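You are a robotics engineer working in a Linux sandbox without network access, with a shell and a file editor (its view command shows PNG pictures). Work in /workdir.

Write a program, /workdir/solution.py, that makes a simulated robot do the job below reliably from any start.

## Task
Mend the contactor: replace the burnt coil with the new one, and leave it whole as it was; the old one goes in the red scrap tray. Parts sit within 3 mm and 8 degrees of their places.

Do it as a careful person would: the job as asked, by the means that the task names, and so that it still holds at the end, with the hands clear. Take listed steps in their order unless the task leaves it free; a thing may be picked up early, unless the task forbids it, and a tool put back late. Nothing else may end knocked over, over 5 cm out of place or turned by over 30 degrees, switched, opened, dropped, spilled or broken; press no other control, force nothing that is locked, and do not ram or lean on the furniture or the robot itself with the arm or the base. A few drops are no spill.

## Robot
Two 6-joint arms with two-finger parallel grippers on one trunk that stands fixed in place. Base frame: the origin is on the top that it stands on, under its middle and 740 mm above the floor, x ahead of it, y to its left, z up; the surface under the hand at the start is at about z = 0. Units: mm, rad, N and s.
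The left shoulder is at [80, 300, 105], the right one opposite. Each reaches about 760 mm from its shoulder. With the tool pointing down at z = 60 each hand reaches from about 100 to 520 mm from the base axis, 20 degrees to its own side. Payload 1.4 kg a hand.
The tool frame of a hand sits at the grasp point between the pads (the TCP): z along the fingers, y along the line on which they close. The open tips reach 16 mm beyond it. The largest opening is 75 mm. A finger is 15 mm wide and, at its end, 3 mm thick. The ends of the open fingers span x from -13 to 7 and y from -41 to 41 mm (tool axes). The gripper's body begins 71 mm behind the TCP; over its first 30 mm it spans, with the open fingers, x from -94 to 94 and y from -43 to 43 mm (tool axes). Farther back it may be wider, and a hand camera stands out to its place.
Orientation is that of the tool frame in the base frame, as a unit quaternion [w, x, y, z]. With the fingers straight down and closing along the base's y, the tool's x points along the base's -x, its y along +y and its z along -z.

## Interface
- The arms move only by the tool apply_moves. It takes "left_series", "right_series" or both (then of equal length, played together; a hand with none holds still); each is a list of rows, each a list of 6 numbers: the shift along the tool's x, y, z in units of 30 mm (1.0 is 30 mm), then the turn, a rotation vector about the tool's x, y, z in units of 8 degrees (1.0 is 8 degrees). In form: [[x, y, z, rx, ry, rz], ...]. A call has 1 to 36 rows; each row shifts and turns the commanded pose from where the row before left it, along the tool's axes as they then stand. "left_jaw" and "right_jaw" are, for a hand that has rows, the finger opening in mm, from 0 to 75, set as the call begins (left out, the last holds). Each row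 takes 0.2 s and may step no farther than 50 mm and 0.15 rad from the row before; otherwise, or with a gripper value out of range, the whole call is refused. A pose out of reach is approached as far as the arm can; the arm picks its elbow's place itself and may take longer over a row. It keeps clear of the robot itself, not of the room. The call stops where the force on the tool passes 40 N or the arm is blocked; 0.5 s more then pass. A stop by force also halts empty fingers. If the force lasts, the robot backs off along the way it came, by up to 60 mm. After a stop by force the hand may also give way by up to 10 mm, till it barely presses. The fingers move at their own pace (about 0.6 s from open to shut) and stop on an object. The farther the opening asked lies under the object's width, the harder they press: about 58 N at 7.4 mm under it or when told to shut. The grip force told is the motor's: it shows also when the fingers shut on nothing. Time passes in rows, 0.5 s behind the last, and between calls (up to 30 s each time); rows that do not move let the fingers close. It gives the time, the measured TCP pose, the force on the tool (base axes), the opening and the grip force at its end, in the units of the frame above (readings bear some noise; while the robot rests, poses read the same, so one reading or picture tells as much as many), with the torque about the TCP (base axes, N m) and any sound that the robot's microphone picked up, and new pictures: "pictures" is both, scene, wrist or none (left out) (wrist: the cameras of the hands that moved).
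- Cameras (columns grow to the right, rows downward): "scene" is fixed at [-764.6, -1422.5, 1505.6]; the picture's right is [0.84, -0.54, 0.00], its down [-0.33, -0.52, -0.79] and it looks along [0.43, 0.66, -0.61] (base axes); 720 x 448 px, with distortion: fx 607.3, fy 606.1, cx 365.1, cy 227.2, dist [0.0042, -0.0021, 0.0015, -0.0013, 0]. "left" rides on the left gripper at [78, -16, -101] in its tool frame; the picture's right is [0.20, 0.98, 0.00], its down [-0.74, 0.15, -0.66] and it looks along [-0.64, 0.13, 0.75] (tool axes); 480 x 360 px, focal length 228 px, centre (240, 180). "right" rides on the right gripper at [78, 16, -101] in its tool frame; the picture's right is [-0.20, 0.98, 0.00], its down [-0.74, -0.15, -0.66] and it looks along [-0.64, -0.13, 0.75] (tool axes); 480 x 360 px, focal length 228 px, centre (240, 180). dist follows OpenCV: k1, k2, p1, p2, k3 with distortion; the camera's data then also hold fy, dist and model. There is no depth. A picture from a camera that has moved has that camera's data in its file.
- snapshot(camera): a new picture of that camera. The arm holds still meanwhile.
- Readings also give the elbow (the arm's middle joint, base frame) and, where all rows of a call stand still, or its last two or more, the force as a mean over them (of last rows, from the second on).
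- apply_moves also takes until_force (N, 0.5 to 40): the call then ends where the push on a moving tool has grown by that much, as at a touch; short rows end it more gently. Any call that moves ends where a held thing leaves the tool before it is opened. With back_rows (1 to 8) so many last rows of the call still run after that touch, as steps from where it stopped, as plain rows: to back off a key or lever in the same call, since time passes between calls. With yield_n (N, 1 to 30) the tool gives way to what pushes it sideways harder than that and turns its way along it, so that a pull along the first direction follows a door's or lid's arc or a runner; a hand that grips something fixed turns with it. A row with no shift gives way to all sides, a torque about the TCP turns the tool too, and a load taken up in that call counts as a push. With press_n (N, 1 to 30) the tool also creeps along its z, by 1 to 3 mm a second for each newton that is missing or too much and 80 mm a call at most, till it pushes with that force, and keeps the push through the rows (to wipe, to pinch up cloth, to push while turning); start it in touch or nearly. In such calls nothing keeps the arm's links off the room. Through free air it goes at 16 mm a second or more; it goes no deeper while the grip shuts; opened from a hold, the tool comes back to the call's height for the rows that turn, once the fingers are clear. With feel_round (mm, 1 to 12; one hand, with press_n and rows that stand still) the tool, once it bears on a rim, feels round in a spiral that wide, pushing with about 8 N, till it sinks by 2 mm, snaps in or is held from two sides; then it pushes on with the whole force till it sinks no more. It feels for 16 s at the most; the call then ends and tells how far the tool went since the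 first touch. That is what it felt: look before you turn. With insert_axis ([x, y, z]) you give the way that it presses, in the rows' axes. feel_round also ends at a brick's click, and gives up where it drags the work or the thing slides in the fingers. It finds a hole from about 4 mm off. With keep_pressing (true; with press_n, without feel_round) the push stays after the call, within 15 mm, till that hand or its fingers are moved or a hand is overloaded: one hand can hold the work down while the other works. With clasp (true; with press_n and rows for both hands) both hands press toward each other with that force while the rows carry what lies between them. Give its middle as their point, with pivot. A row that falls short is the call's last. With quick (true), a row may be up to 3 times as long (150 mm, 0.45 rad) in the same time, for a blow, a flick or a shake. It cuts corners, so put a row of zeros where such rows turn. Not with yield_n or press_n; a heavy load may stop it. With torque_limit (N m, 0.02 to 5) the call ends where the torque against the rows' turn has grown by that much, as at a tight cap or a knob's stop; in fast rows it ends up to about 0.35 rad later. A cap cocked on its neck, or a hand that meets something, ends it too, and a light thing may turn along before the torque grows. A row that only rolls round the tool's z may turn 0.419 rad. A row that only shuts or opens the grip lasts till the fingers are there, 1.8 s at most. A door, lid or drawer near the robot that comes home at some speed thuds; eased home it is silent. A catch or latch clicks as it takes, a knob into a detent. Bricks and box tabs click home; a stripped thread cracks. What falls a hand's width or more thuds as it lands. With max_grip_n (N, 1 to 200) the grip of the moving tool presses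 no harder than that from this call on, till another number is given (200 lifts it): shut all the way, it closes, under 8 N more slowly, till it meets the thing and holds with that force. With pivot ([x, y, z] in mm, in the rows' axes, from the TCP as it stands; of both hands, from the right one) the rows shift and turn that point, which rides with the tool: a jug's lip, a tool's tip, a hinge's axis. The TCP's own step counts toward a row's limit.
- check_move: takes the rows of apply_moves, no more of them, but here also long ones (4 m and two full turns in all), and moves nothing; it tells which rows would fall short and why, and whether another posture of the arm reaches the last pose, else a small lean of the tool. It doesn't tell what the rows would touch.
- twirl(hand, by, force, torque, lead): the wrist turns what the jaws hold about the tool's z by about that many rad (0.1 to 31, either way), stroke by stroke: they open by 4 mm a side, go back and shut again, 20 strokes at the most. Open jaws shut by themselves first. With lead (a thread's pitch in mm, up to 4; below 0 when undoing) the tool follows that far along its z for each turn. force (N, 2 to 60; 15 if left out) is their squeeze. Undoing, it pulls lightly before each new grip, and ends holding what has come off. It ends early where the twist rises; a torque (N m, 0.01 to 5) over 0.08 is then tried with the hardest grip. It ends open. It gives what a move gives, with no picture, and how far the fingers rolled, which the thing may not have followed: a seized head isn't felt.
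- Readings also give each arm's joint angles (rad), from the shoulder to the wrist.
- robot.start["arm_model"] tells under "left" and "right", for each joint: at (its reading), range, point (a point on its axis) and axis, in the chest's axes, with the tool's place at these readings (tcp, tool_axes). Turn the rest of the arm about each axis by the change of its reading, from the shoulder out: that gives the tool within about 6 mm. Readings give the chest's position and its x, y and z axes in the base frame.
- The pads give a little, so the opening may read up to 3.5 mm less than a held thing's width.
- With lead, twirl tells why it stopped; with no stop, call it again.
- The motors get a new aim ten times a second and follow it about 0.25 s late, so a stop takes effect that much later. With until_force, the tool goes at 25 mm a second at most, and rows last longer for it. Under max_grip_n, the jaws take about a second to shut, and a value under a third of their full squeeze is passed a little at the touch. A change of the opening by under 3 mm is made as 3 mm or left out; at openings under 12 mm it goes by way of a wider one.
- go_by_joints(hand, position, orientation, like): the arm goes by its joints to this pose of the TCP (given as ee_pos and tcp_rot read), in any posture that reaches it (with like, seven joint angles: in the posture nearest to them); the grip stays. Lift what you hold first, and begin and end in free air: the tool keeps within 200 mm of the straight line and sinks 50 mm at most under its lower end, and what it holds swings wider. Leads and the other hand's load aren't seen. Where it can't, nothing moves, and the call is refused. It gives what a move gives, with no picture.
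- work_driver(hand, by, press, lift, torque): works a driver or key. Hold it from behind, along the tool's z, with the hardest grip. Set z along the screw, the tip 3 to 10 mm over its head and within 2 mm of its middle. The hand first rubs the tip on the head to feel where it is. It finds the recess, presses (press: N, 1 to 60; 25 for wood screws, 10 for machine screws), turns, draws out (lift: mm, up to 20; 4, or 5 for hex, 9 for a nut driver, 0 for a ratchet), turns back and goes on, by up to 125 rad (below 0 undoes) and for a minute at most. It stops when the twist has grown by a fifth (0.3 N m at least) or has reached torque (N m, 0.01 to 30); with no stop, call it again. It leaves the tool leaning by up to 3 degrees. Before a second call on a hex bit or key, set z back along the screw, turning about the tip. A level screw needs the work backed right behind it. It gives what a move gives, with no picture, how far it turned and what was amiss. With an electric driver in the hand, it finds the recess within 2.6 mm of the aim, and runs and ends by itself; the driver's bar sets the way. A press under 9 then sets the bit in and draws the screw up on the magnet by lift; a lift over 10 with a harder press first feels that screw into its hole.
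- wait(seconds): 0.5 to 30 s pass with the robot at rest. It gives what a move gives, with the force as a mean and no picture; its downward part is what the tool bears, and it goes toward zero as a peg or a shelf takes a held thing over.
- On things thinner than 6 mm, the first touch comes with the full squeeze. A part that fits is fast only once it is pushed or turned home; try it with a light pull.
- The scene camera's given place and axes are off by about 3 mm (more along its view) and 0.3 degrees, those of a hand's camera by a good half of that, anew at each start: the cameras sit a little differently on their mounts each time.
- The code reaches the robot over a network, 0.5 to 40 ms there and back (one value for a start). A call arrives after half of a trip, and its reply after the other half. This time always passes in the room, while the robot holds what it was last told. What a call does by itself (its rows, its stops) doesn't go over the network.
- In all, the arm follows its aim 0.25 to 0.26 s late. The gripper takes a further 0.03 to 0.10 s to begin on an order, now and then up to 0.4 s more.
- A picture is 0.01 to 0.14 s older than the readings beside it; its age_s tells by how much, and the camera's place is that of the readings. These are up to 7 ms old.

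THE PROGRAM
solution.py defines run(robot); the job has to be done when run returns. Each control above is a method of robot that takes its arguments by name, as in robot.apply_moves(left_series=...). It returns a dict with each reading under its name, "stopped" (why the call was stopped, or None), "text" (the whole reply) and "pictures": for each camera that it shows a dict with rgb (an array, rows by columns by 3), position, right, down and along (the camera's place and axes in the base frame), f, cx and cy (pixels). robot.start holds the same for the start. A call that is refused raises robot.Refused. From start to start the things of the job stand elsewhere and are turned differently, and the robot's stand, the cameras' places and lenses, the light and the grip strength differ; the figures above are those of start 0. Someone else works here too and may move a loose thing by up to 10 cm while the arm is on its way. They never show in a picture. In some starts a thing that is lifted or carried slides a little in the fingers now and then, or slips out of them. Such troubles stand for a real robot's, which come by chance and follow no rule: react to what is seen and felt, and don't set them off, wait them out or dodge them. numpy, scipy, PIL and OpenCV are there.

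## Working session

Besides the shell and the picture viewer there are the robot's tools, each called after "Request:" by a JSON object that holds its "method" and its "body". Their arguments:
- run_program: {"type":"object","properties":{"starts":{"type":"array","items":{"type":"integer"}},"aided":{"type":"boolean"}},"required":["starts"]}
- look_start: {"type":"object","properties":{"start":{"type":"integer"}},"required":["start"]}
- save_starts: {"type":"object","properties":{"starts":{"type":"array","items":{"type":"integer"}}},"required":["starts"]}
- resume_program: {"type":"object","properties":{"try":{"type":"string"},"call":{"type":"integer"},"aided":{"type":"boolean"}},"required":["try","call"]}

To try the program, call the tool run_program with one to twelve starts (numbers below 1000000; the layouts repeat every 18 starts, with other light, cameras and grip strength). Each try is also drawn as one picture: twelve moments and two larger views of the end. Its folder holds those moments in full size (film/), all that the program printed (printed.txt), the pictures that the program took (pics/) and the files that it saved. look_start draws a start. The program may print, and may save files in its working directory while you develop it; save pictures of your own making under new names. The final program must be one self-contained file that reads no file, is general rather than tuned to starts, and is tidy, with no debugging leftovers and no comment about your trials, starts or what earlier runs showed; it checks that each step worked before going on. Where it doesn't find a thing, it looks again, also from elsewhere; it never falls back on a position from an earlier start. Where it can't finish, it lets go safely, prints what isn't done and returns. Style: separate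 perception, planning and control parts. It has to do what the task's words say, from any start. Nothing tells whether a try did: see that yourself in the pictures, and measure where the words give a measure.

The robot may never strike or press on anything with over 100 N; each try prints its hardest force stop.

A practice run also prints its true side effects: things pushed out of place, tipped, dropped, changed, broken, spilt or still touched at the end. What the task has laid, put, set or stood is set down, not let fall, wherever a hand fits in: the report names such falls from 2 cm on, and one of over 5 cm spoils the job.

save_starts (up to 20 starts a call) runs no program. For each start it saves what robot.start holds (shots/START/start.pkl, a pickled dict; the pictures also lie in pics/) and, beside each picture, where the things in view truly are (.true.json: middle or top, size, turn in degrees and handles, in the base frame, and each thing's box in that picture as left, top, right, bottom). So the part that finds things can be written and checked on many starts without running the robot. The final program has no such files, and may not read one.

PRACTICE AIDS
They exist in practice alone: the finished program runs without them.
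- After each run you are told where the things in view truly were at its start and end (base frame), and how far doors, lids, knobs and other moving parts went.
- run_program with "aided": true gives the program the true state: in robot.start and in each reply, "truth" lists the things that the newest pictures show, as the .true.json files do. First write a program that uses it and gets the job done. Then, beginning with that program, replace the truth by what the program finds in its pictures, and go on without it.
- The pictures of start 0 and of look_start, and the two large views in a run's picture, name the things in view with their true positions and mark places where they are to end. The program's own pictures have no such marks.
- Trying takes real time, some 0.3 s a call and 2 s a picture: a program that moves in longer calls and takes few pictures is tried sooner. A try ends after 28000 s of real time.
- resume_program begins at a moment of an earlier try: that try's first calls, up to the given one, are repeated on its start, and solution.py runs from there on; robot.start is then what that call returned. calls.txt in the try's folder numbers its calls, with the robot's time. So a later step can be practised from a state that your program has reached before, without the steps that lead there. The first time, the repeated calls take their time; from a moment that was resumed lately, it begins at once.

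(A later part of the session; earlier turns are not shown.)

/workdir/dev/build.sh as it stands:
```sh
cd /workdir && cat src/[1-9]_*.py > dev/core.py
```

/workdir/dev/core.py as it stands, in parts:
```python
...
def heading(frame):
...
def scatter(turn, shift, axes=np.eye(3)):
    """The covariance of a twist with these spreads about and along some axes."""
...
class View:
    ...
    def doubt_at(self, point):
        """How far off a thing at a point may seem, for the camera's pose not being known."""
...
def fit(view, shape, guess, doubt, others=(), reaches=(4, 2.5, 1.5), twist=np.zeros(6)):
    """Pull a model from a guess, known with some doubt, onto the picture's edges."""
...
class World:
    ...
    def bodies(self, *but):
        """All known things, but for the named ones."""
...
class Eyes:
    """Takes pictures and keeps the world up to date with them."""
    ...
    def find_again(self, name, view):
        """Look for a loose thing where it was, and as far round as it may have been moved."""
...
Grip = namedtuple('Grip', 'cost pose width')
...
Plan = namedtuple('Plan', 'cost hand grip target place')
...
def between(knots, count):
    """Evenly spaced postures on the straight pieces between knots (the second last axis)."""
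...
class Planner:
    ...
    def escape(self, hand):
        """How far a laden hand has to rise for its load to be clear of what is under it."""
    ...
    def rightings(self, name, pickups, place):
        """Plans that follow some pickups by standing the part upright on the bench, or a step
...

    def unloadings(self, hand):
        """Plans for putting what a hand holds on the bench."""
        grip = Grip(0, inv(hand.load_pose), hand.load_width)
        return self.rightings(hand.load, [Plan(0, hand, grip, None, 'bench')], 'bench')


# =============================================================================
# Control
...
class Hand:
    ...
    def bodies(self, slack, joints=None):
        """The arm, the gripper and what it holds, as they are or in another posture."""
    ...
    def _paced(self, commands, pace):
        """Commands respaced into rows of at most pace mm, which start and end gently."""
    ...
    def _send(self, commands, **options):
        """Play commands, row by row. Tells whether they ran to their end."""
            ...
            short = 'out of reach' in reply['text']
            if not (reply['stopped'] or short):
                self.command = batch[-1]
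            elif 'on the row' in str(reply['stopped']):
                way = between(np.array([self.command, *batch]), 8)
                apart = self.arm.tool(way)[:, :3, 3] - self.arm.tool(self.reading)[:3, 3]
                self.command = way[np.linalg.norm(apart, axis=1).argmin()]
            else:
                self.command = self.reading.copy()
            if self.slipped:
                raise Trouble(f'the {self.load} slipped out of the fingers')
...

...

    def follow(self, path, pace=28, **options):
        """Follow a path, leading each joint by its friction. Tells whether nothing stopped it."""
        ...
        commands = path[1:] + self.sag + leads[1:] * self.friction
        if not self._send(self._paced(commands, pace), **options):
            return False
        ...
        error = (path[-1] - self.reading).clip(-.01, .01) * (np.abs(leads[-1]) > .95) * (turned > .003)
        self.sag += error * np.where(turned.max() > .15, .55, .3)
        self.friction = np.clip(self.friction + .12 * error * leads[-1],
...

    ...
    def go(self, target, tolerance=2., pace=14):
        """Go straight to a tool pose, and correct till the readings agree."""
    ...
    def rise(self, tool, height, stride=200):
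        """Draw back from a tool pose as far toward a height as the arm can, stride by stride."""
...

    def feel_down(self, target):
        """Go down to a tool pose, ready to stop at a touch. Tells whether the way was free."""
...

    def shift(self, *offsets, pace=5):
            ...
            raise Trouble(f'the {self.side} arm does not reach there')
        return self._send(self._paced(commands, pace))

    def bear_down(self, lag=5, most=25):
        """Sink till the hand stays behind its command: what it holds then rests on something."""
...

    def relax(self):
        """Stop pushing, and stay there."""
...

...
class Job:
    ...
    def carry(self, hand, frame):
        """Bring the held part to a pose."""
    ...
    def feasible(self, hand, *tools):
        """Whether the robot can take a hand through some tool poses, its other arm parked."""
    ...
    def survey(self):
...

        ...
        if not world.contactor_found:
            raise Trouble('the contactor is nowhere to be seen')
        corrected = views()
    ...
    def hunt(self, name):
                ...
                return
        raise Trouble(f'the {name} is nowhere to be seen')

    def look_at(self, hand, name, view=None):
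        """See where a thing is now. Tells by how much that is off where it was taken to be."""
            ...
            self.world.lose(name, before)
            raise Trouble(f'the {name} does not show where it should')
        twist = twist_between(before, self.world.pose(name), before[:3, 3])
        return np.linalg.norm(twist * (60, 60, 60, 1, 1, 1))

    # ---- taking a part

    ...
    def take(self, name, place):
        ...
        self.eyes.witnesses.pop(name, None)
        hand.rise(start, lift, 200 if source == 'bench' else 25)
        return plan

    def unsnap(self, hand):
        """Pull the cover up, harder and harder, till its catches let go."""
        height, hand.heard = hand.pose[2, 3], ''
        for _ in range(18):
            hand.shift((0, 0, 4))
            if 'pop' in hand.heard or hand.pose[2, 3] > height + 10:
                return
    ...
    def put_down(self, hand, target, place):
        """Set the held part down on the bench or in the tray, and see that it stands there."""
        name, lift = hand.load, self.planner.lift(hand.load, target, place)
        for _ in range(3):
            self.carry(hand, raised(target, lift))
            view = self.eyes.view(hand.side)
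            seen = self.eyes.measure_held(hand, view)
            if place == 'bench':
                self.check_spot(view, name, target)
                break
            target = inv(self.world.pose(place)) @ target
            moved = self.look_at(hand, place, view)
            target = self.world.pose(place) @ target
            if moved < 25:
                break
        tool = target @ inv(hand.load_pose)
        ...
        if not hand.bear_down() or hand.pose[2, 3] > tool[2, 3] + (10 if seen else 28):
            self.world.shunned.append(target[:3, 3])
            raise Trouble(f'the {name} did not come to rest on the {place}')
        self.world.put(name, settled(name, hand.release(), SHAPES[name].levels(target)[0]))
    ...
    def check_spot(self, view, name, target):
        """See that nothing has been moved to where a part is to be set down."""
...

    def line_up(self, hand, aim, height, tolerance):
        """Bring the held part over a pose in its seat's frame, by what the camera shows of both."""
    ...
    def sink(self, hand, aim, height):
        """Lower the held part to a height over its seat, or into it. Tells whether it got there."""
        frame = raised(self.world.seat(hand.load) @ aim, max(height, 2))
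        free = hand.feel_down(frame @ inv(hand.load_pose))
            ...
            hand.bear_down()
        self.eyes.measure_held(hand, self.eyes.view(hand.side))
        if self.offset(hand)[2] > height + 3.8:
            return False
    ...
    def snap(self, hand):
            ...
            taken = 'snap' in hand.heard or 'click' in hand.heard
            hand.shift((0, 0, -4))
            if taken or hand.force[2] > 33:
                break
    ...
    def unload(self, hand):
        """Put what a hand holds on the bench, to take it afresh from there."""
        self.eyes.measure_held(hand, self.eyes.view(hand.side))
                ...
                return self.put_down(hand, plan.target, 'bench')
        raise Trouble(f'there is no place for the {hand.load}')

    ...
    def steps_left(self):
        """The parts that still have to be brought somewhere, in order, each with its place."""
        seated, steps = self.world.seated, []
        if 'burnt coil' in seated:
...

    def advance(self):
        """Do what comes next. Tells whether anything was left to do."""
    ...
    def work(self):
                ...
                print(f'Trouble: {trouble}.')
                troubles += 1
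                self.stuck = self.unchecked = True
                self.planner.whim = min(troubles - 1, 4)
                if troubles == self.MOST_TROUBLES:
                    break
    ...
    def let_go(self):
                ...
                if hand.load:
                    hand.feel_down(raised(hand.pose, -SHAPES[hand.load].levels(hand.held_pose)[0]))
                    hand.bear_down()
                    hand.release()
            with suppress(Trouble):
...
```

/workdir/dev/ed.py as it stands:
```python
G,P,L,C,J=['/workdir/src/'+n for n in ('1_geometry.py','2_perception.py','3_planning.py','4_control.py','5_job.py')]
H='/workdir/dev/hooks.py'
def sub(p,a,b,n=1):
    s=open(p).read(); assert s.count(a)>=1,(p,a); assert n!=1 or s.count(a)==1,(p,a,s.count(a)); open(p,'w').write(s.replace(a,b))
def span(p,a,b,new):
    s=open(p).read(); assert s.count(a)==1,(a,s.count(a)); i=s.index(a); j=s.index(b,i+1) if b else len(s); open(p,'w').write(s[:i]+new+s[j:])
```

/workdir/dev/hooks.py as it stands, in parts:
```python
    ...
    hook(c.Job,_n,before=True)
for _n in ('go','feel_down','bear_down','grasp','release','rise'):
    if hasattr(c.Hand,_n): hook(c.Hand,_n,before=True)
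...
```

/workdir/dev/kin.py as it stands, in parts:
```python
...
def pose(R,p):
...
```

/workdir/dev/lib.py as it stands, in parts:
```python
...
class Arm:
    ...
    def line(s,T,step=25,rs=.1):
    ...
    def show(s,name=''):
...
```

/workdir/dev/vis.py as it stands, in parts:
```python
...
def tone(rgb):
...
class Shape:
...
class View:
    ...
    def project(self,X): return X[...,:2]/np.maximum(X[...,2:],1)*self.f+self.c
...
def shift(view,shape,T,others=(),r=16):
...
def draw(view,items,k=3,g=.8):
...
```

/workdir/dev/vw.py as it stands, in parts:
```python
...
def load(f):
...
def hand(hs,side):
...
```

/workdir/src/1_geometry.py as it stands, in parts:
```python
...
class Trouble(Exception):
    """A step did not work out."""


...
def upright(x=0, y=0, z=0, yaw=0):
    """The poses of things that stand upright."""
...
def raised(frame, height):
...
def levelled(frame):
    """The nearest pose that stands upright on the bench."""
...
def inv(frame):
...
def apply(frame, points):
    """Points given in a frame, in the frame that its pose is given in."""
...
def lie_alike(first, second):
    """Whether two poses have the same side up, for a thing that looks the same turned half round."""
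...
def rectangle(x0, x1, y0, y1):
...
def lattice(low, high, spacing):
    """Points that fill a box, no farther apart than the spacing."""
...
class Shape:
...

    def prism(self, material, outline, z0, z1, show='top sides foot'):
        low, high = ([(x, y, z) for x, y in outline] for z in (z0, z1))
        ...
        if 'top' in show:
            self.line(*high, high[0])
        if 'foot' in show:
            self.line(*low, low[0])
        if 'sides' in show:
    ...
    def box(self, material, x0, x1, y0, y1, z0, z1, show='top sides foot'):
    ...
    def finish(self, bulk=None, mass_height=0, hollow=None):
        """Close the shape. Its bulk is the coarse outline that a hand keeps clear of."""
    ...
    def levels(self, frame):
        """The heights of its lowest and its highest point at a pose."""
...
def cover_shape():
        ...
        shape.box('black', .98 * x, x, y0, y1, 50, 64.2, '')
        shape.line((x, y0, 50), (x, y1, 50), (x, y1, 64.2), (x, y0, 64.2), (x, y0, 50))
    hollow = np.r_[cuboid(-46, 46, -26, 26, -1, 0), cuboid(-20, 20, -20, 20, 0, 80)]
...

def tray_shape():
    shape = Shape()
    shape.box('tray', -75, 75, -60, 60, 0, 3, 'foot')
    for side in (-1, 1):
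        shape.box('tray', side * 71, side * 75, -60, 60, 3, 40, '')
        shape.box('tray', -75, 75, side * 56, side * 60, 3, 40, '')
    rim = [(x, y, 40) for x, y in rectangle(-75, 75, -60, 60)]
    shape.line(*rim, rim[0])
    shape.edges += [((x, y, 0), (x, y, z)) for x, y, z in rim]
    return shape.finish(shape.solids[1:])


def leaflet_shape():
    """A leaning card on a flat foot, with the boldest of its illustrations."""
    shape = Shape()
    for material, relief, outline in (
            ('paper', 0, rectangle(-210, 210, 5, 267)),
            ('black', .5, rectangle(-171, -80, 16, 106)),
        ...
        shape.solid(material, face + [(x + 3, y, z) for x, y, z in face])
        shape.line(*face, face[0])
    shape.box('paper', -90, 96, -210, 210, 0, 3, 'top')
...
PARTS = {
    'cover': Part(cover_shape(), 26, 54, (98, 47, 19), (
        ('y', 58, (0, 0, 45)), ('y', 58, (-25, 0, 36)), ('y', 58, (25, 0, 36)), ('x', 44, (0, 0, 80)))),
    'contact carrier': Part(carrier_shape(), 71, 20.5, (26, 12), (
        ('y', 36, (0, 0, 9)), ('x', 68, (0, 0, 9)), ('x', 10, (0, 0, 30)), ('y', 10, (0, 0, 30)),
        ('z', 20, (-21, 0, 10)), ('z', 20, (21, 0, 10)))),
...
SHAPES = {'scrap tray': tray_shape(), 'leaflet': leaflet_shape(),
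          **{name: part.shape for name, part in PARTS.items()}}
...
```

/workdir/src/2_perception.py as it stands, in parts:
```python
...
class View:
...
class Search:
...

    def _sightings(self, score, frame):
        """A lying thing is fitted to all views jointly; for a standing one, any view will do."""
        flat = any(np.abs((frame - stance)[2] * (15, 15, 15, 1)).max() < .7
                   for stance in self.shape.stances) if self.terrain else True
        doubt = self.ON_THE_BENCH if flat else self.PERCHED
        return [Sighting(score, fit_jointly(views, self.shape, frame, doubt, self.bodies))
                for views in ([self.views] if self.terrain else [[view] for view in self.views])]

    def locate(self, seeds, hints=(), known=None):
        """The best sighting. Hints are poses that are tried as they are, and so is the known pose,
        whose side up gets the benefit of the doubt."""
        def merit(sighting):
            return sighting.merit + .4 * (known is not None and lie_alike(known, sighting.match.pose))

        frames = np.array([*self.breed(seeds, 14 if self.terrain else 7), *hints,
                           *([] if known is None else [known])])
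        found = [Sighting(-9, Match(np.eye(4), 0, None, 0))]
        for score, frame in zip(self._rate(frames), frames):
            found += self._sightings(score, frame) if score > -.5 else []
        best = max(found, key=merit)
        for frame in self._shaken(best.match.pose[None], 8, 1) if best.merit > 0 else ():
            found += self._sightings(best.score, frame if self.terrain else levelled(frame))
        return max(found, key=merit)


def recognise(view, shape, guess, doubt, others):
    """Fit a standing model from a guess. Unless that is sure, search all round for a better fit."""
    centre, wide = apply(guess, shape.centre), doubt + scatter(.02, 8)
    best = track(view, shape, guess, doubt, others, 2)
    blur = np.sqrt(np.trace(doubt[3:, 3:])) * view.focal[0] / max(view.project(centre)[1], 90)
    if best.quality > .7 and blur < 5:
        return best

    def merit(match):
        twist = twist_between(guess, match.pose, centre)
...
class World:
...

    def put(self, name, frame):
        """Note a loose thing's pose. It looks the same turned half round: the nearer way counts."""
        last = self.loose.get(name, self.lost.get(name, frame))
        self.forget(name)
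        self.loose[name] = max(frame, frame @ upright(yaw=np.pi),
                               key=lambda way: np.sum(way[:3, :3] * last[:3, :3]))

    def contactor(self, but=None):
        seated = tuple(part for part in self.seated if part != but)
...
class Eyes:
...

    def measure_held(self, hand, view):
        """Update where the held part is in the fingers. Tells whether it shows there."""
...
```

```bash
cd /workdir/dev && cat > t.py <<'EOF'
from ed import *
span(G,'def tray_shape():','def leaflet_shape','''def tray_shape():
    """A bin with a low front wall, which bears a label."""
    shape = Shape()
    shape.box('tray', -75, 75, -60, 60, 0, 3, 'foot')
    shape.box('tray', 73, 75, -60, 60, 3, 40, '')
    shape.box('tray', -75, -72, -60, 60, 3, 23.5, '')
    shape.box('paper', -75.05, -74, -50, 50, 3, 19.5, '')
    shape.loop([(-75.05, y, z) for y, z in rectangle(-50, 50, 3, 19.5)])
    shape.line((-75, -60, 23.5), (-75, 60, 23.5))
    shape.line((75, -60, 40), (75, 60, 40))
    for y in (-60, 60):
        shape.box('tray', -75, 75, y - 2 * np.sign(y), y, 3, 40, '')
        shape.line((-75, y, 0), (-75, y, 40), (75, y, 40), (75, y, 0))
    return shape.finish(shape.solids[1:])


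''')
sub(G,'''    def prism(self, material, outline''','''    def loop(self, points):
        self.line(*points, points[0])

    def prism(self, material, outline''')
sub(G,'self.line(*high, high[0])','self.loop(high)')
sub(G,'self.line(*low, low[0])','self.loop(low)')
sub(G,'shape.line(*face, face[0])','shape.loop(face)')
sub(G,'shape.line((x, y0, 50), (x, y1, 50), (x, y1, 64.2), (x, y0, 64.2), (x, y0, 50))','shape.loop([(x, y, z) for y, z in rectangle(y0, y1, 50, 64.2)])')
sub(G,'''    """A step did not work out."""
''','''    """A step did not work out. The weight tells how much of the job's patience that costs."""

    def __init__(self, message, weight=1):
        super().__init__(message)
        self.weight = weight
''')
# perception
span(P,'    def locate(self, seeds','def recognise','''    def locate(self, seeds, hints=(), known=None):
        """The best sighting. Hints are poses that are tried as they are, and so is the known pose,
        whose side up and heading get the benefit of the doubt."""
        def merit(sighting):
            frame = sighting.match.pose
            if known is None or not lie_alike(known, frame):
                return sighting.merit
            return sighting.merit + .4 + .3 * (abs(frame[:3, 0] @ known[:3, 0]) > .95)

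        frames = np.array([*self.breed(seeds, 14 if self.terrain else 7), *hints,
                           *([] if known is None else [known])])
        found = [Sighting(-9, Match(np.eye(4), 0, None, 0))]
        for score, frame in zip(self._rate(frames), frames):
            found += self._sightings(score, frame) if score > -.5 else []
        best = max(found, key=merit)
        if best.merit > 0:
            for frame in self._shaken(best.match.pose @ turns((0, 180)), 5, 1):
                found += self._sightings(best.score, frame if self.terrain else levelled(frame))
        return max(found, key=merit)


''')
span(P,'    def put(self, name, frame):','    def contactor(self, but','''    def put(self, name, frame):
        """Note a loose thing's pose. A part looks the same turned half round: the nearer way counts."""
        last = self.loose.get(name, self.lost.get(name, frame))
        self.forget(name)
        self.loose[name] = max(frame @ turns((0, 180) if name in PARTS else (0,)),
                               key=lambda way: np.sum(way[:3, :3] * last[:3, :3]))

''')
sub(P,'''    def measure_held(self, hand, view):''','''    def stem_shows(self, view):
        """Whether the contact carrier's orange stem shows through the window of the seated cover."""
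        window = apply(self.world.seat('cover'), lattice((-10, -10, 88), (10, 10, 88), 1))
        _, red, blue = (tone(view.colours(view.project(window[None])[0])) - view.lighting()).T
        return (red - blue > .45).mean() > .08

    def measure_held(self, hand, view):''')
# planning
span(L,'    def unloadings(self, hand):',None,'''    def unloadings(self, hand):
        """Plans for putting what a hand holds on the bench, or in the tray if it is scrap."""
        pickups = [Plan(0, hand, Grip(0, inv(hand.load_pose), hand.load_width), None, None)]
        scrap = hand.load == 'burnt coil' and 'scrap tray' in self.world.loose
        return [plan for place in ['scrap tray'] * scrap + ['bench']
                for plan in self.rightings(hand.load, pickups, place)[:6]]
''')
# control
sub(C,'''            if not (reply['stopped'] or short):
                self.command = batch[-1]
            elif 'on the row' in str(reply['stopped']):
                way = between(np.array([self.command, *batch]), 8)
                apart = self.arm.tool(way)[:, :3, 3] - self.arm.tool(self.reading)[:3, 3]
                self.command = way[np.linalg.norm(apart, axis=1).argmin()]
            else:
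                self.command = self.reading.copy()
''','''            self.command = self.reading if reply['stopped'] or short else batch[-1]
''')
sub(C,'def follow(self, path, pace=28, **options):','def follow(self, path, pace):')
sub(C,'self._send(self._paced(commands, pace), **options)','self._send(self._paced(commands, pace))')
sub(C,'self.sag += error *','self.sag = self.sag + error *')
span(C,'    def feel_down(self, target):','    def relax(self):','''    def push(self, *offset):
        """Shift the command, whether or not the hand follows. Gives how far the hand has sunk."""
        height = self.pose[2, 3]
        command, room = self.arm.solve(upright(*offset) @ self.arm.tool(self.command))
        if room < 0:
            raise Trouble(f'the {self.side} arm does not reach there')
        if not self._send(self._paced([command], 6)):
            raise Trouble(f'the {self.side} hand met something hard')
        return height - self.pose[2, 3]

    def push_straight(self, step):
        """Push or pull harder by a step up, giving way to what pushes the hand sideways."""
        self.push(*(self.force[:2] / 2).clip(-2, 2), step)

    def feel_down(self, target):
        """Go down to a tool pose, in steps too short for the soft arm to press hard on anything.

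        Tells whether the way was free."""
        for _ in range(16):
            steps = max(1, int(np.ceil((self.pose[2, 3] - target[2, 3]) / 16)))
            path, habits = np.array_split(self.line(target), steps)[0], (self.sag, self.friction)
            stopped = not self.follow(path, 5)
            lag = self.pose[2, 3] - self.arm.tool(path[-1])[2, 3]
            if stopped or lag > 4 and self.push(0, 0, -5) < 1.5:
                self.sag, self.friction = habits
                return False
            if steps == 1:
                return True
        return False

    def set_down(self, target):
        """Go down to a tool pose, and on till the hand stays behind its command.

        Tells whether it does: what it holds then rests on something."""
        if not self.feel_down(target):
            return True
        lag = 0
        for _ in range(8):
            lag += 4 - self.push(0, 0, -4)
            if lag >= 5:
                return True
        return False

''')
# job
sub(J,'''        hand.rise(start, lift, 200 if source == 'bench' else 25)
        return plan''','''        hand.rise(start, lift, 200 if source == 'bench' else 25)
        if source != 'bench':
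            self.eyes.measure_held(hand, self.eyes.view(hand.side))
            hand.rise(hand.pose, self.planner.escape(hand))
        return plan''')
sub(J,'''            hand.shift((0, 0, 4))
''','''            hand.push_straight(4)
''')
span(J,'''        for _ in range(3):
            self.carry(hand, raised(target, lift))''','''            self.world.shunned.append(target[:3, 3])
            raise Trouble(f'the {name} did not come''','''        self.carry(hand, raised(target, lift))
        view = self.eyes.view(hand.side)
        seen = self.eyes.measure_held(hand, view)
        if place == 'bench':
            self.check_spot(view, name, target)
        else:
            target = self.check_tray(hand, view) @ target
        tool = target @ inv(hand.load_pose)
        hand.go(raised(tool, min(lift, max(20, hand.pose[2, 3] - tool[2, 3]))), 4)
        if not hand.set_down(raised(tool, 3)) or hand.pose[2, 3] > tool[2, 3] + (10 if seen else 28):
''')
sub(J,'''    def line_up(self, hand''','''    def check_tray(self, hand, view):
        """See that the tray is about where it was. Gives the shift to where it shows now."""
        before = self.world.pose('scrap tray')
        self.look_at(hand, 'scrap tray', view)
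        now = self.world.pose('scrap tray')
        if np.linalg.norm((now - before)[:2, 3]) > 25 or abs(now[:3, 0] @ before[:3, 0]) < .96:
            raise Trouble('the scrap tray has been moved')
        return upright(*(now - before)[:3, 3])

    def line_up(self, hand''')
span(J,'''        frame = raised(self.world.seat(hand.load) @ aim, max(height, 2))''','''        self.eyes.measure_held(hand, self.eyes.view(hand.side))
        if self.offset''','''        tool = raised(self.world.seat(hand.load) @ aim, max(height, 2)) @ inv(hand.load_pose)
        if not height:
            hand.set_down(tool)
        elif hand.feel_down(tool):
            return True
''')
sub(J,'''            hand.shift((0, 0, -4))
            if taken or hand.force[2] > 33:''','''            hand.push_straight(-4)
            if taken or np.linalg.norm(hand.force) > 31:''')
sub(J,'''            raise Trouble(f'the {name} does not show where it should')
''','''            raise Trouble(f'the {name} does not show where it should')
        if name == 'cover' and self.world.seated == MENDED and not self.eyes.stem_shows(view):
            self.world.lose('contact carrier', self.world.seat('contact carrier'))
            raise Trouble('the contact carrier does not show in the cover')
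''')
sub(J,"raise Trouble(f'the {name} is nowhere to be seen')","raise Trouble(f'the {name} is nowhere to be seen', 6)")
sub(J,"raise Trouble('the contactor is nowhere to be seen')","raise Trouble('the contactor is nowhere to be seen', 6)")
span(J,'''        """Put what a hand holds on the bench, to take''','''        raise Trouble(f'there is no place''','''        """Put down what a hand holds, to take it afresh from there."""
        self.eyes.measure_held(hand, self.eyes.view(hand.side))
        for plan in self.planner.unloadings(hand):
            tool = plan.target @ plan.grip.pose
            lift = self.planner.lift(hand.load, plan.target, plan.place)
            if self.feasible(hand, raised(tool, lift), tool):
                return self.put_down(hand, plan.target, plan.place)
''')
span(J,'''        seated, steps = self.world.seated, []''','    def advance','''        seated = self.world.seated
        right = sum(seated[:count] == MENDED[:count] for count in range(1, len(MENDED) + 1))
        steps = [(name, 'bench') for name in seated[right:][::-1] if name != 'burnt coil']
        if not self.world.in_tray('burnt coil'):
            steps.append(('burnt coil', 'scrap tray'))
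        return steps + [(name, 'contactor') for name in MENDED[right:]]

''')
sub(J,'''                troubles += 1
''','''                troubles += trouble.weight
''')
sub(J,'if troubles == self.MOST_TROUBLES','if troubles >= self.MOST_TROUBLES')
sub(J,'''                    hand.feel_down(raised(hand.pose, -SHAPES[hand.load].levels(hand.held_pose)[0]))
                    hand.bear_down()
''','''                    hand.set_down(raised(hand.pose, -SHAPES[hand.load].levels(hand.held_pose)[0]))
''')
sub(H,"'bear_down'","'set_down'")
EOF
python t.py && sh build.sh && python -c "import core" && cat startcheck.py
```

```text
import sys,pickle,json,glob,types,time; sys.path.insert(0,'/workdir/dev')
import numpy as np, core as c
np.set_printoptions(precision=1,suppress=True,linewidth=200)
NAMES={'cover':'contactor cover','armature':'steel armature','scrap tray':'red scrap tray','leaflet':'contactor leaflet'}
def job(s):
    st=pickle.load(open(f'/workdir/shots/{s}/start.pkl','rb'))
    truth={}
    for f in glob.glob(f'/workdir/shots/{s}/**/*.true.json',recursive=True):
        d=json.load(open(f))
        for t in (d if isinstance(d,list) else d.get('things',[])):
            if 'centre' in t or 'middle' in t: truth[t['name']]=t
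    return c.Job(types.SimpleNamespace(start=st,Refused=Exception)),st,truth
if __name__=='__main__':
    _loc=c.Search.locate; last=[]
    def loc(*a,**k):
        r=_loc(*a,**k); last[:]=[r]; return r
    c.Search.locate=loc
    for s in map(int,sys.argv[1:]):
        t0=time.time()
        j,st,truth=job(s); e,w=j.eyes,j.world; P=st['pictures']; out=[f'{s:2d}']
        def rep(name,shape):
            g=last[0]; t=truth.get(NAMES.get(name,name)); ctr=np.array(t['centre'] if t and 'centre' in t else t['middle'] if t else [9e3]*3)
            d=np.linalg.norm((c.apply(g.match.pose,shape.centre)-ctr)[:2])
            out.append(f'{name[-7:]} {g.merit:3.1f} s{g.score:3.1f} q{g.match.quality:.2f} e{d:.0f}'+(' BAD' if d>25 else ''))
        e.find_leaflet([e.view(n,p) for n,p in P.items()]); rep('leaflet',c.SHAPES['leaflet'])
        views=[e.view(n,p) for n,p in P.items()]
        ok=e.find_contactor(views); rep('cover',w.contactor().shape)
        if ok:
            views=[e.view(n,p) for n,p in P.items()]
            for name in ('scrap tray','new coil'):
                e.find_standing(name,views,w.calibration.contactor[:3,3],420,1.5); rep(name,c.SHAPES[name])
        print(' | '.join(out),f'{time.time()-t0:.0f}s',flush=True)
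```

```bash
cd /workdir/dev && sed -i 's/420,1.5)/420,least=1.5)/' startcheck.py && cat > t2.py <<'EOF'
import pickle,glob,sys,numpy as np,cv2,types
import core as c, vw
from core import *
np.set_printoptions(precision=1,suppress=True)
for f in sorted(glob.glob('/workdir/runs/02[34]*/ov/*loc_scrap_tray_25*')):
    run=f.split('/ov')[0]; g=glob.glob(f"{run}/vw/{f.split('/')[-1][:3]}_*")[0]
    v,w,h,t=vw.load(g); Ct=pickle.load(open(g,'rb'))['C']
    if 'red scrap tray' not in t or Ct is None: continue
    T=w.calibration.contactor@inv(Ct)@upright(*t['red scrap tray']['centre'][:2],0,heading(Ct))
    e=Eyes(None,w,{}); ok=e.find_again('scrap tray',v); R=inv(T)@w.loose['scrap tray']
    m=fit(v,SHAPES['scrap tray'],w.loose['scrap tray'],scatter(.001,.1),w.bodies('scrap tray'))
    print(g[14:],ok,R[:3,3],round(np.degrees(heading(R))),f'q {m.quality:.2f} n {m.support:.0f}')
EOF
export OMP_NUM_THREADS=1 OPENBLAS_NUM_THREADS=1; python t2.py & python startcheck.py 0 1 2 3 4 5 6 7 8 9 10 11 12 13 14 15 16 17 > /tmp/sc.txt; wait; cat /tmp/sc.txt
```

```text
024_start1/vw/117_right.pkl True [-1.1 -3.  -0.8] 0 q 0.89 n 226
024_start11/vw/094_right.pkl True [-0.2 -2.5 -1.1] 0 q 0.72 n 292
024_start11/vw/146_right.pkl True [ 3.6 -1.5 -1.4] 0 q 0.82 n 173
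024_start11/vw/170_right.pkl True [-1.9 -4.2  0.1] 0 q 0.83 n 270
024_start12/vw/088_right.pkl True [ 6.4 -6.3 -4.6] 180 q 0.83 n 233
024_start13/vw/095_right.pkl True [-0.5  2.2 -5.1] 0 q 0.81 n 285
024_start14/vw/111_right.pkl True [-5.4 20.7 -3.7] 0 q 0.71 n 177
024_start16/vw/093_right.pkl True [-8.  17.6 -1.3] 0 q 0.66 n 180
024_start2/vw/095_right.pkl True [-1.5  3.3 -4.7] 0 q 0.74 n 256
024_start2/vw/097_right.pkl True [-1.7 -1.  -5.2] 0 q 0.94 n 147
024_start2/vw/122_right.pkl True [-0.8  0.4 -3.8] 0 q 0.87 n 279
024_start3/vw/100_right.pkl True [-0.5 -2.2 -0.9] 0 q 0.85 n 227
024_start4/vw/095_right.pkl True [ 2.3 -4.3 -5.2] 180 q 0.79 n 241
024_start7/vw/096_right.pkl True [-0.8 25.4 -3. ] 0 q 0.75 n 181
024_start8/vw/088_right.pkl True [-7.8 -0.1 -4. ] 0 q 0.84 n 263
024_start9/vw/092_right.pkl True [ 1.3  4.7 -6.1] 0 q 0.87 n 239
 0 | leaflet 5.1 s1.3 q0.70 e13 | cover 5.1 s2.0 q0.66 e20 | ap tray 5.9 s1.9 q0.81 e8 | ew coil 2.0 s1.0 q0.68 e13 13s
 1 | leaflet 5.7 s2.1 q0.67 e3 | cover 5.8 s1.9 q0.77 e9 | ap tray 6.3 s2.7 q0.72 e16 | ew coil 2.2 s0.9 q0.65 e9 10s
 2 | leaflet 5.6 s2.0 q0.65 e5 | cover 6.5 s2.6 q0.75 e10 | ap tray 6.4 s2.0 q0.85 e12 | ew coil 3.7 s1.6 q0.54 e4 10s
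 3 | leaflet 6.5 s2.2 q0.84 e10 | cover 6.3 s2.3 q0.73 e6 | ap tray 6.6 s2.8 q0.83 e3 | ew coil 4.4 s1.9 q0.66 e5 14s
 4 | leaflet 6.6 s2.5 q0.74 e2 | cover 6.4 s2.4 q0.74 e6 | ap tray 6.2 s1.6 q0.92 e5 | ew coil 3.5 s1.6 q0.47 e6 10s
 5 | leaflet 6.9 s2.7 q0.82 e8 | cover 6.4 s2.5 q0.69 e4 | ap tray 5.8 s2.8 q0.63 e7 | ew coil 4.4 s1.9 q0.61 e4 13s
 6 | leaflet 5.8 s2.4 q0.60 e6 | cover 6.6 s2.4 q0.78 e6 | ap tray 5.7 s2.7 q0.65 e7 | ew coil 2.7 s1.0 q0.57 e5 11s
 7 | leaflet 5.9 s1.9 q0.74 e7 | cover 4.7 s1.4 q0.59 e1 | ap tray 5.8 s1.4 q0.85 e2 | ew coil 3.2 s1.2 q0.47 e1 10s
 8 | leaflet 5.7 s1.9 q0.69 e8 | cover 6.0 s2.3 q0.67 e8 | ap tray 6.4 s2.6 q0.74 e8 | ew coil 4.0 s1.7 q0.53 e7 11s
 9 | leaflet 6.8 s2.6 q0.79 e10 | cover 6.3 s2.3 q0.71 e7 | ap tray 3.7 s0.6 q0.61 e6 | ew coil 3.4 s1.7 q0.44 e3 11s
10 | leaflet 6.1 s2.1 q0.76 e7 | cover 6.3 s2.2 q0.72 e5 | ap tray 4.2 s0.7 q0.84 e6 | ew coil 4.2 s1.7 q0.59 e6 11s
11 | leaflet 6.8 s2.5 q0.79 e4 | cover 6.4 s2.7 q0.72 e2 | ap tray 5.7 s2.5 q0.63 e11 | ew coil 4.3 s1.8 q0.61 e4 12s
12 | leaflet 6.5 s2.7 q0.73 e8 | cover 6.4 s2.7 q0.78 e7 | ap tray 6.4 s2.9 q0.74 e2 | ew coil 4.0 s2.0 q0.52 e7 12s
13 | leaflet 6.0 s2.4 q0.67 e15 | cover 6.3 s2.3 q0.72 e3 | ap tray 4.9 s1.1 q0.78 e16 | ew coil 5.2 s2.5 q0.64 e3 11s
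14 | leaflet 5.8 s3.0 q0.66 e18 | cover 5.5 s2.0 q0.64 e5 | ap tray 5.3 s1.6 q0.71 e7 | ew coil 4.1 s1.5 q0.58 e7 13s
15 | leaflet 5.7 s2.5 q0.57 e2 | cover 6.2 s2.3 q0.71 e6 | ap tray 5.6 s1.7 q0.76 e24 | ew coil 4.1 s1.7 q0.57 e4 12s
16 | leaflet 6.9 s2.7 q0.81 e9 | cover 6.4 s2.6 q0.71 e10 | ap tray 6.9 s2.9 q0.83 e6 | ew coil 4.0 s2.0 q0.53 e6 12s
17 | leaflet 5.9 s2.6 q0.60 e2 | cover 5.5 s1.7 q0.70 e3 | ap tray 6.6 s3.0 q0.79 e5 | ew coil 4.7 s1.7 q0.67 e4 12s
```

```bash
cd /workdir/dev && cat > t3.py <<'EOF'
import pickle,glob,sys,numpy as np,cv2,types
import core as c, vw, show
from core import *
np.set_printoptions(precision=1,suppress=True)
ims=[]
for g in ['024_start14/vw/111_right.pkl','024_start16/vw/093_right.pkl','024_start7/vw/096_right.pkl']:
    g='/workdir/runs/'+g
    v,w,h,t=vw.load(g); Ct=pickle.load(open(g,'rb'))['C']
    T=w.calibration.contactor@inv(Ct)@upright(*t['red scrap tray']['centre'][:2],0,heading(Ct))
    print((inv(T)@w.loose['scrap tray'])[:3,3],np.sqrt(np.diag(v.doubt_at(T[:3,3])))[3:],t['red scrap tray']['centre'],t['burnt coil']['centre'],apply(h['right'][0]@h['right'][3],np.array([0,0,15])))
    e=Eyes(None,w,{}); ok=e.find_again('scrap tray',v); print(w.loose['scrap tray'][:3,3])
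    ims.append(cv2.resize(show.draw(v,[(SHAPES['scrap tray'],w.loose['scrap tray'],[])],2),(640,480)))
cv2.imwrite('/tmp/v.png',np.hstack(ims))
EOF
export OMP_NUM_THREADS=1 OPENBLAS_NUM_THREADS=1; python t3.py
```

```text
[ 2.1 -7.3 -0.3] [3.3 3.5 2.6] [488.0, -247.0, 20.0] [493.0, -247.0, 82.0] [ 493.  -252.2   79.6]
[ 469.5 -237.5   -3.7]
[1.9 0.8 0.3] [3.2 2.2 1.9] [220.0, -370.0, 20.0] [225.0, -365.0, 80.0] [ 211.6 -373.9   80. ]
[ 203.5 -356.9   -1.3]
[ 1.  -1.3 -1.9] [3.4 1.9 1.8] [220.0, -320.0, 20.0] [221.0, -323.0, 80.0] [ 221.1 -322.7   79.9]
[ 220.  -295.2   -3. ]
```

View /tmp/v.png

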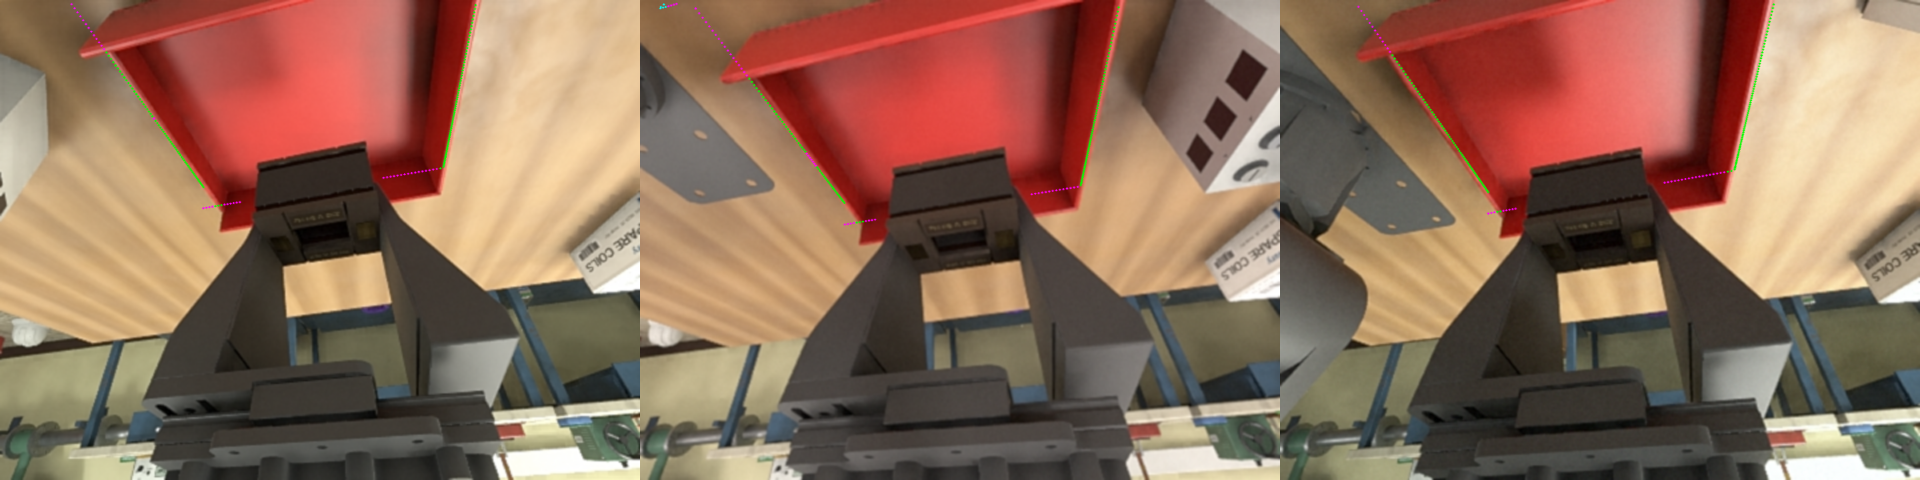

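```bash
cd /workdir/dev && cat > t.py <<'EOF'
from ed import *
span(P,'    def _sightings(self, score','def recognise','''    def _sightings(self, score, frame):
        """A lying thing is fitted to all views jointly; for a standing one, any view will do."""
        flat = any(np.abs((frame - stance)[2] * (15, 15, 15, 1)).max() < .7
                   for stance in self.shape.stances) if self.terrain else True
        doubt = self.ON_THE_BENCH if flat else self.PERCHED
        matches = [fit_jointly(views, self.shape, frame, doubt, self.bodies)
                   for views in ([self.views] if self.terrain else [[view] for view in self.views])]
        if len(self.views) == 1:
            score = self._rate(matches[0].pose[None])[0]
        return [Sighting(score, match) for match in matches]

    def locate(self, seeds, hints=(), known=None):
        """The best sighting. Hints are poses that are tried as they are, and so is the known pose,
        whose side up, place and heading get the benefit of the doubt."""
        def merit(sighting):
            frame = sighting.match.pose
            if known is None or not lie_alike(known, frame):
                return sighting.merit
            unmoved = np.linalg.norm((frame - known)[:2, 3]) < 13 and abs(frame[:3, 0] @ known[:3, 0]) > .97
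            return sighting.merit + .4 + .5 * unmoved

        frames = np.array([*self.breed(seeds, 14 if self.terrain else 7), *hints,
                           *([] if known is None else [known])])
        found = [Sighting(-9, Match(np.eye(4), 0, None, 0))]
        for score, frame in zip(self._rate(frames), frames):
            found += self._sightings(score, frame) if score > -.5 else []
        best = max(found, key=merit)
        if best.merit > 0:
            for frame in self._shaken(best.match.pose @ turns((0, 180)), 5, 1):
                found += self._sightings(best.score, frame if self.terrain else levelled(frame))
        return max(found, key=merit)


''')
EOF
python t.py && sh build.sh && export OMP_NUM_THREADS=1 OPENBLAS_NUM_THREADS=1 && python t2.py
```

```text
024_start1/vw/117_right.pkl True [-1.1 -3.  -0.8] 0 q 0.89 n 226
024_start11/vw/094_right.pkl True [-0.2 -2.5 -1.1] 0 q 0.72 n 292
024_start11/vw/146_right.pkl True [ 3.6 -1.5 -1.4] 0 q 0.82 n 173
024_start11/vw/170_right.pkl True [-1.9 -4.2  0.1] 0 q 0.83 n 270
024_start12/vw/088_right.pkl True [-3.8 -4.8 -1.5] 0 q 0.81 n 254
024_start13/vw/095_right.pkl True [-0.5  2.2 -5.1] 0 q 0.81 n 285
024_start14/vw/111_right.pkl True [-5.4 -4.3 -3.8] 0 q 0.86 n 236
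024_start16/vw/093_right.pkl True [-8.4 -6.  -1.4] -1 q 0.62 n 304
024_start2/vw/095_right.pkl True [-1.5  3.3 -4.7] 0 q 0.74 n 256
024_start2/vw/097_right.pkl True [-1.7 -1.  -5.2] 0 q 0.94 n 147
024_start2/vw/122_right.pkl True [-0.8  0.4 -3.8] 0 q 0.87 n 279
024_start3/vw/100_right.pkl True [-0.5 -2.2 -0.9] 0 q 0.85 n 227
024_start4/vw/095_right.pkl True [-7.8 -3.2 -1.1] 0 q 0.77 n 262
024_start7/vw/096_right.pkl True [-0.8 25.4 -3. ] 0 q 0.75 n 181
024_start8/vw/088_right.pkl True [-7.8 -0.1 -4. ] 0 q 0.84 n 263
024_start9/vw/092_right.pkl True [ 1.3  4.7 -6.1] 0 q 0.87 n 239
```

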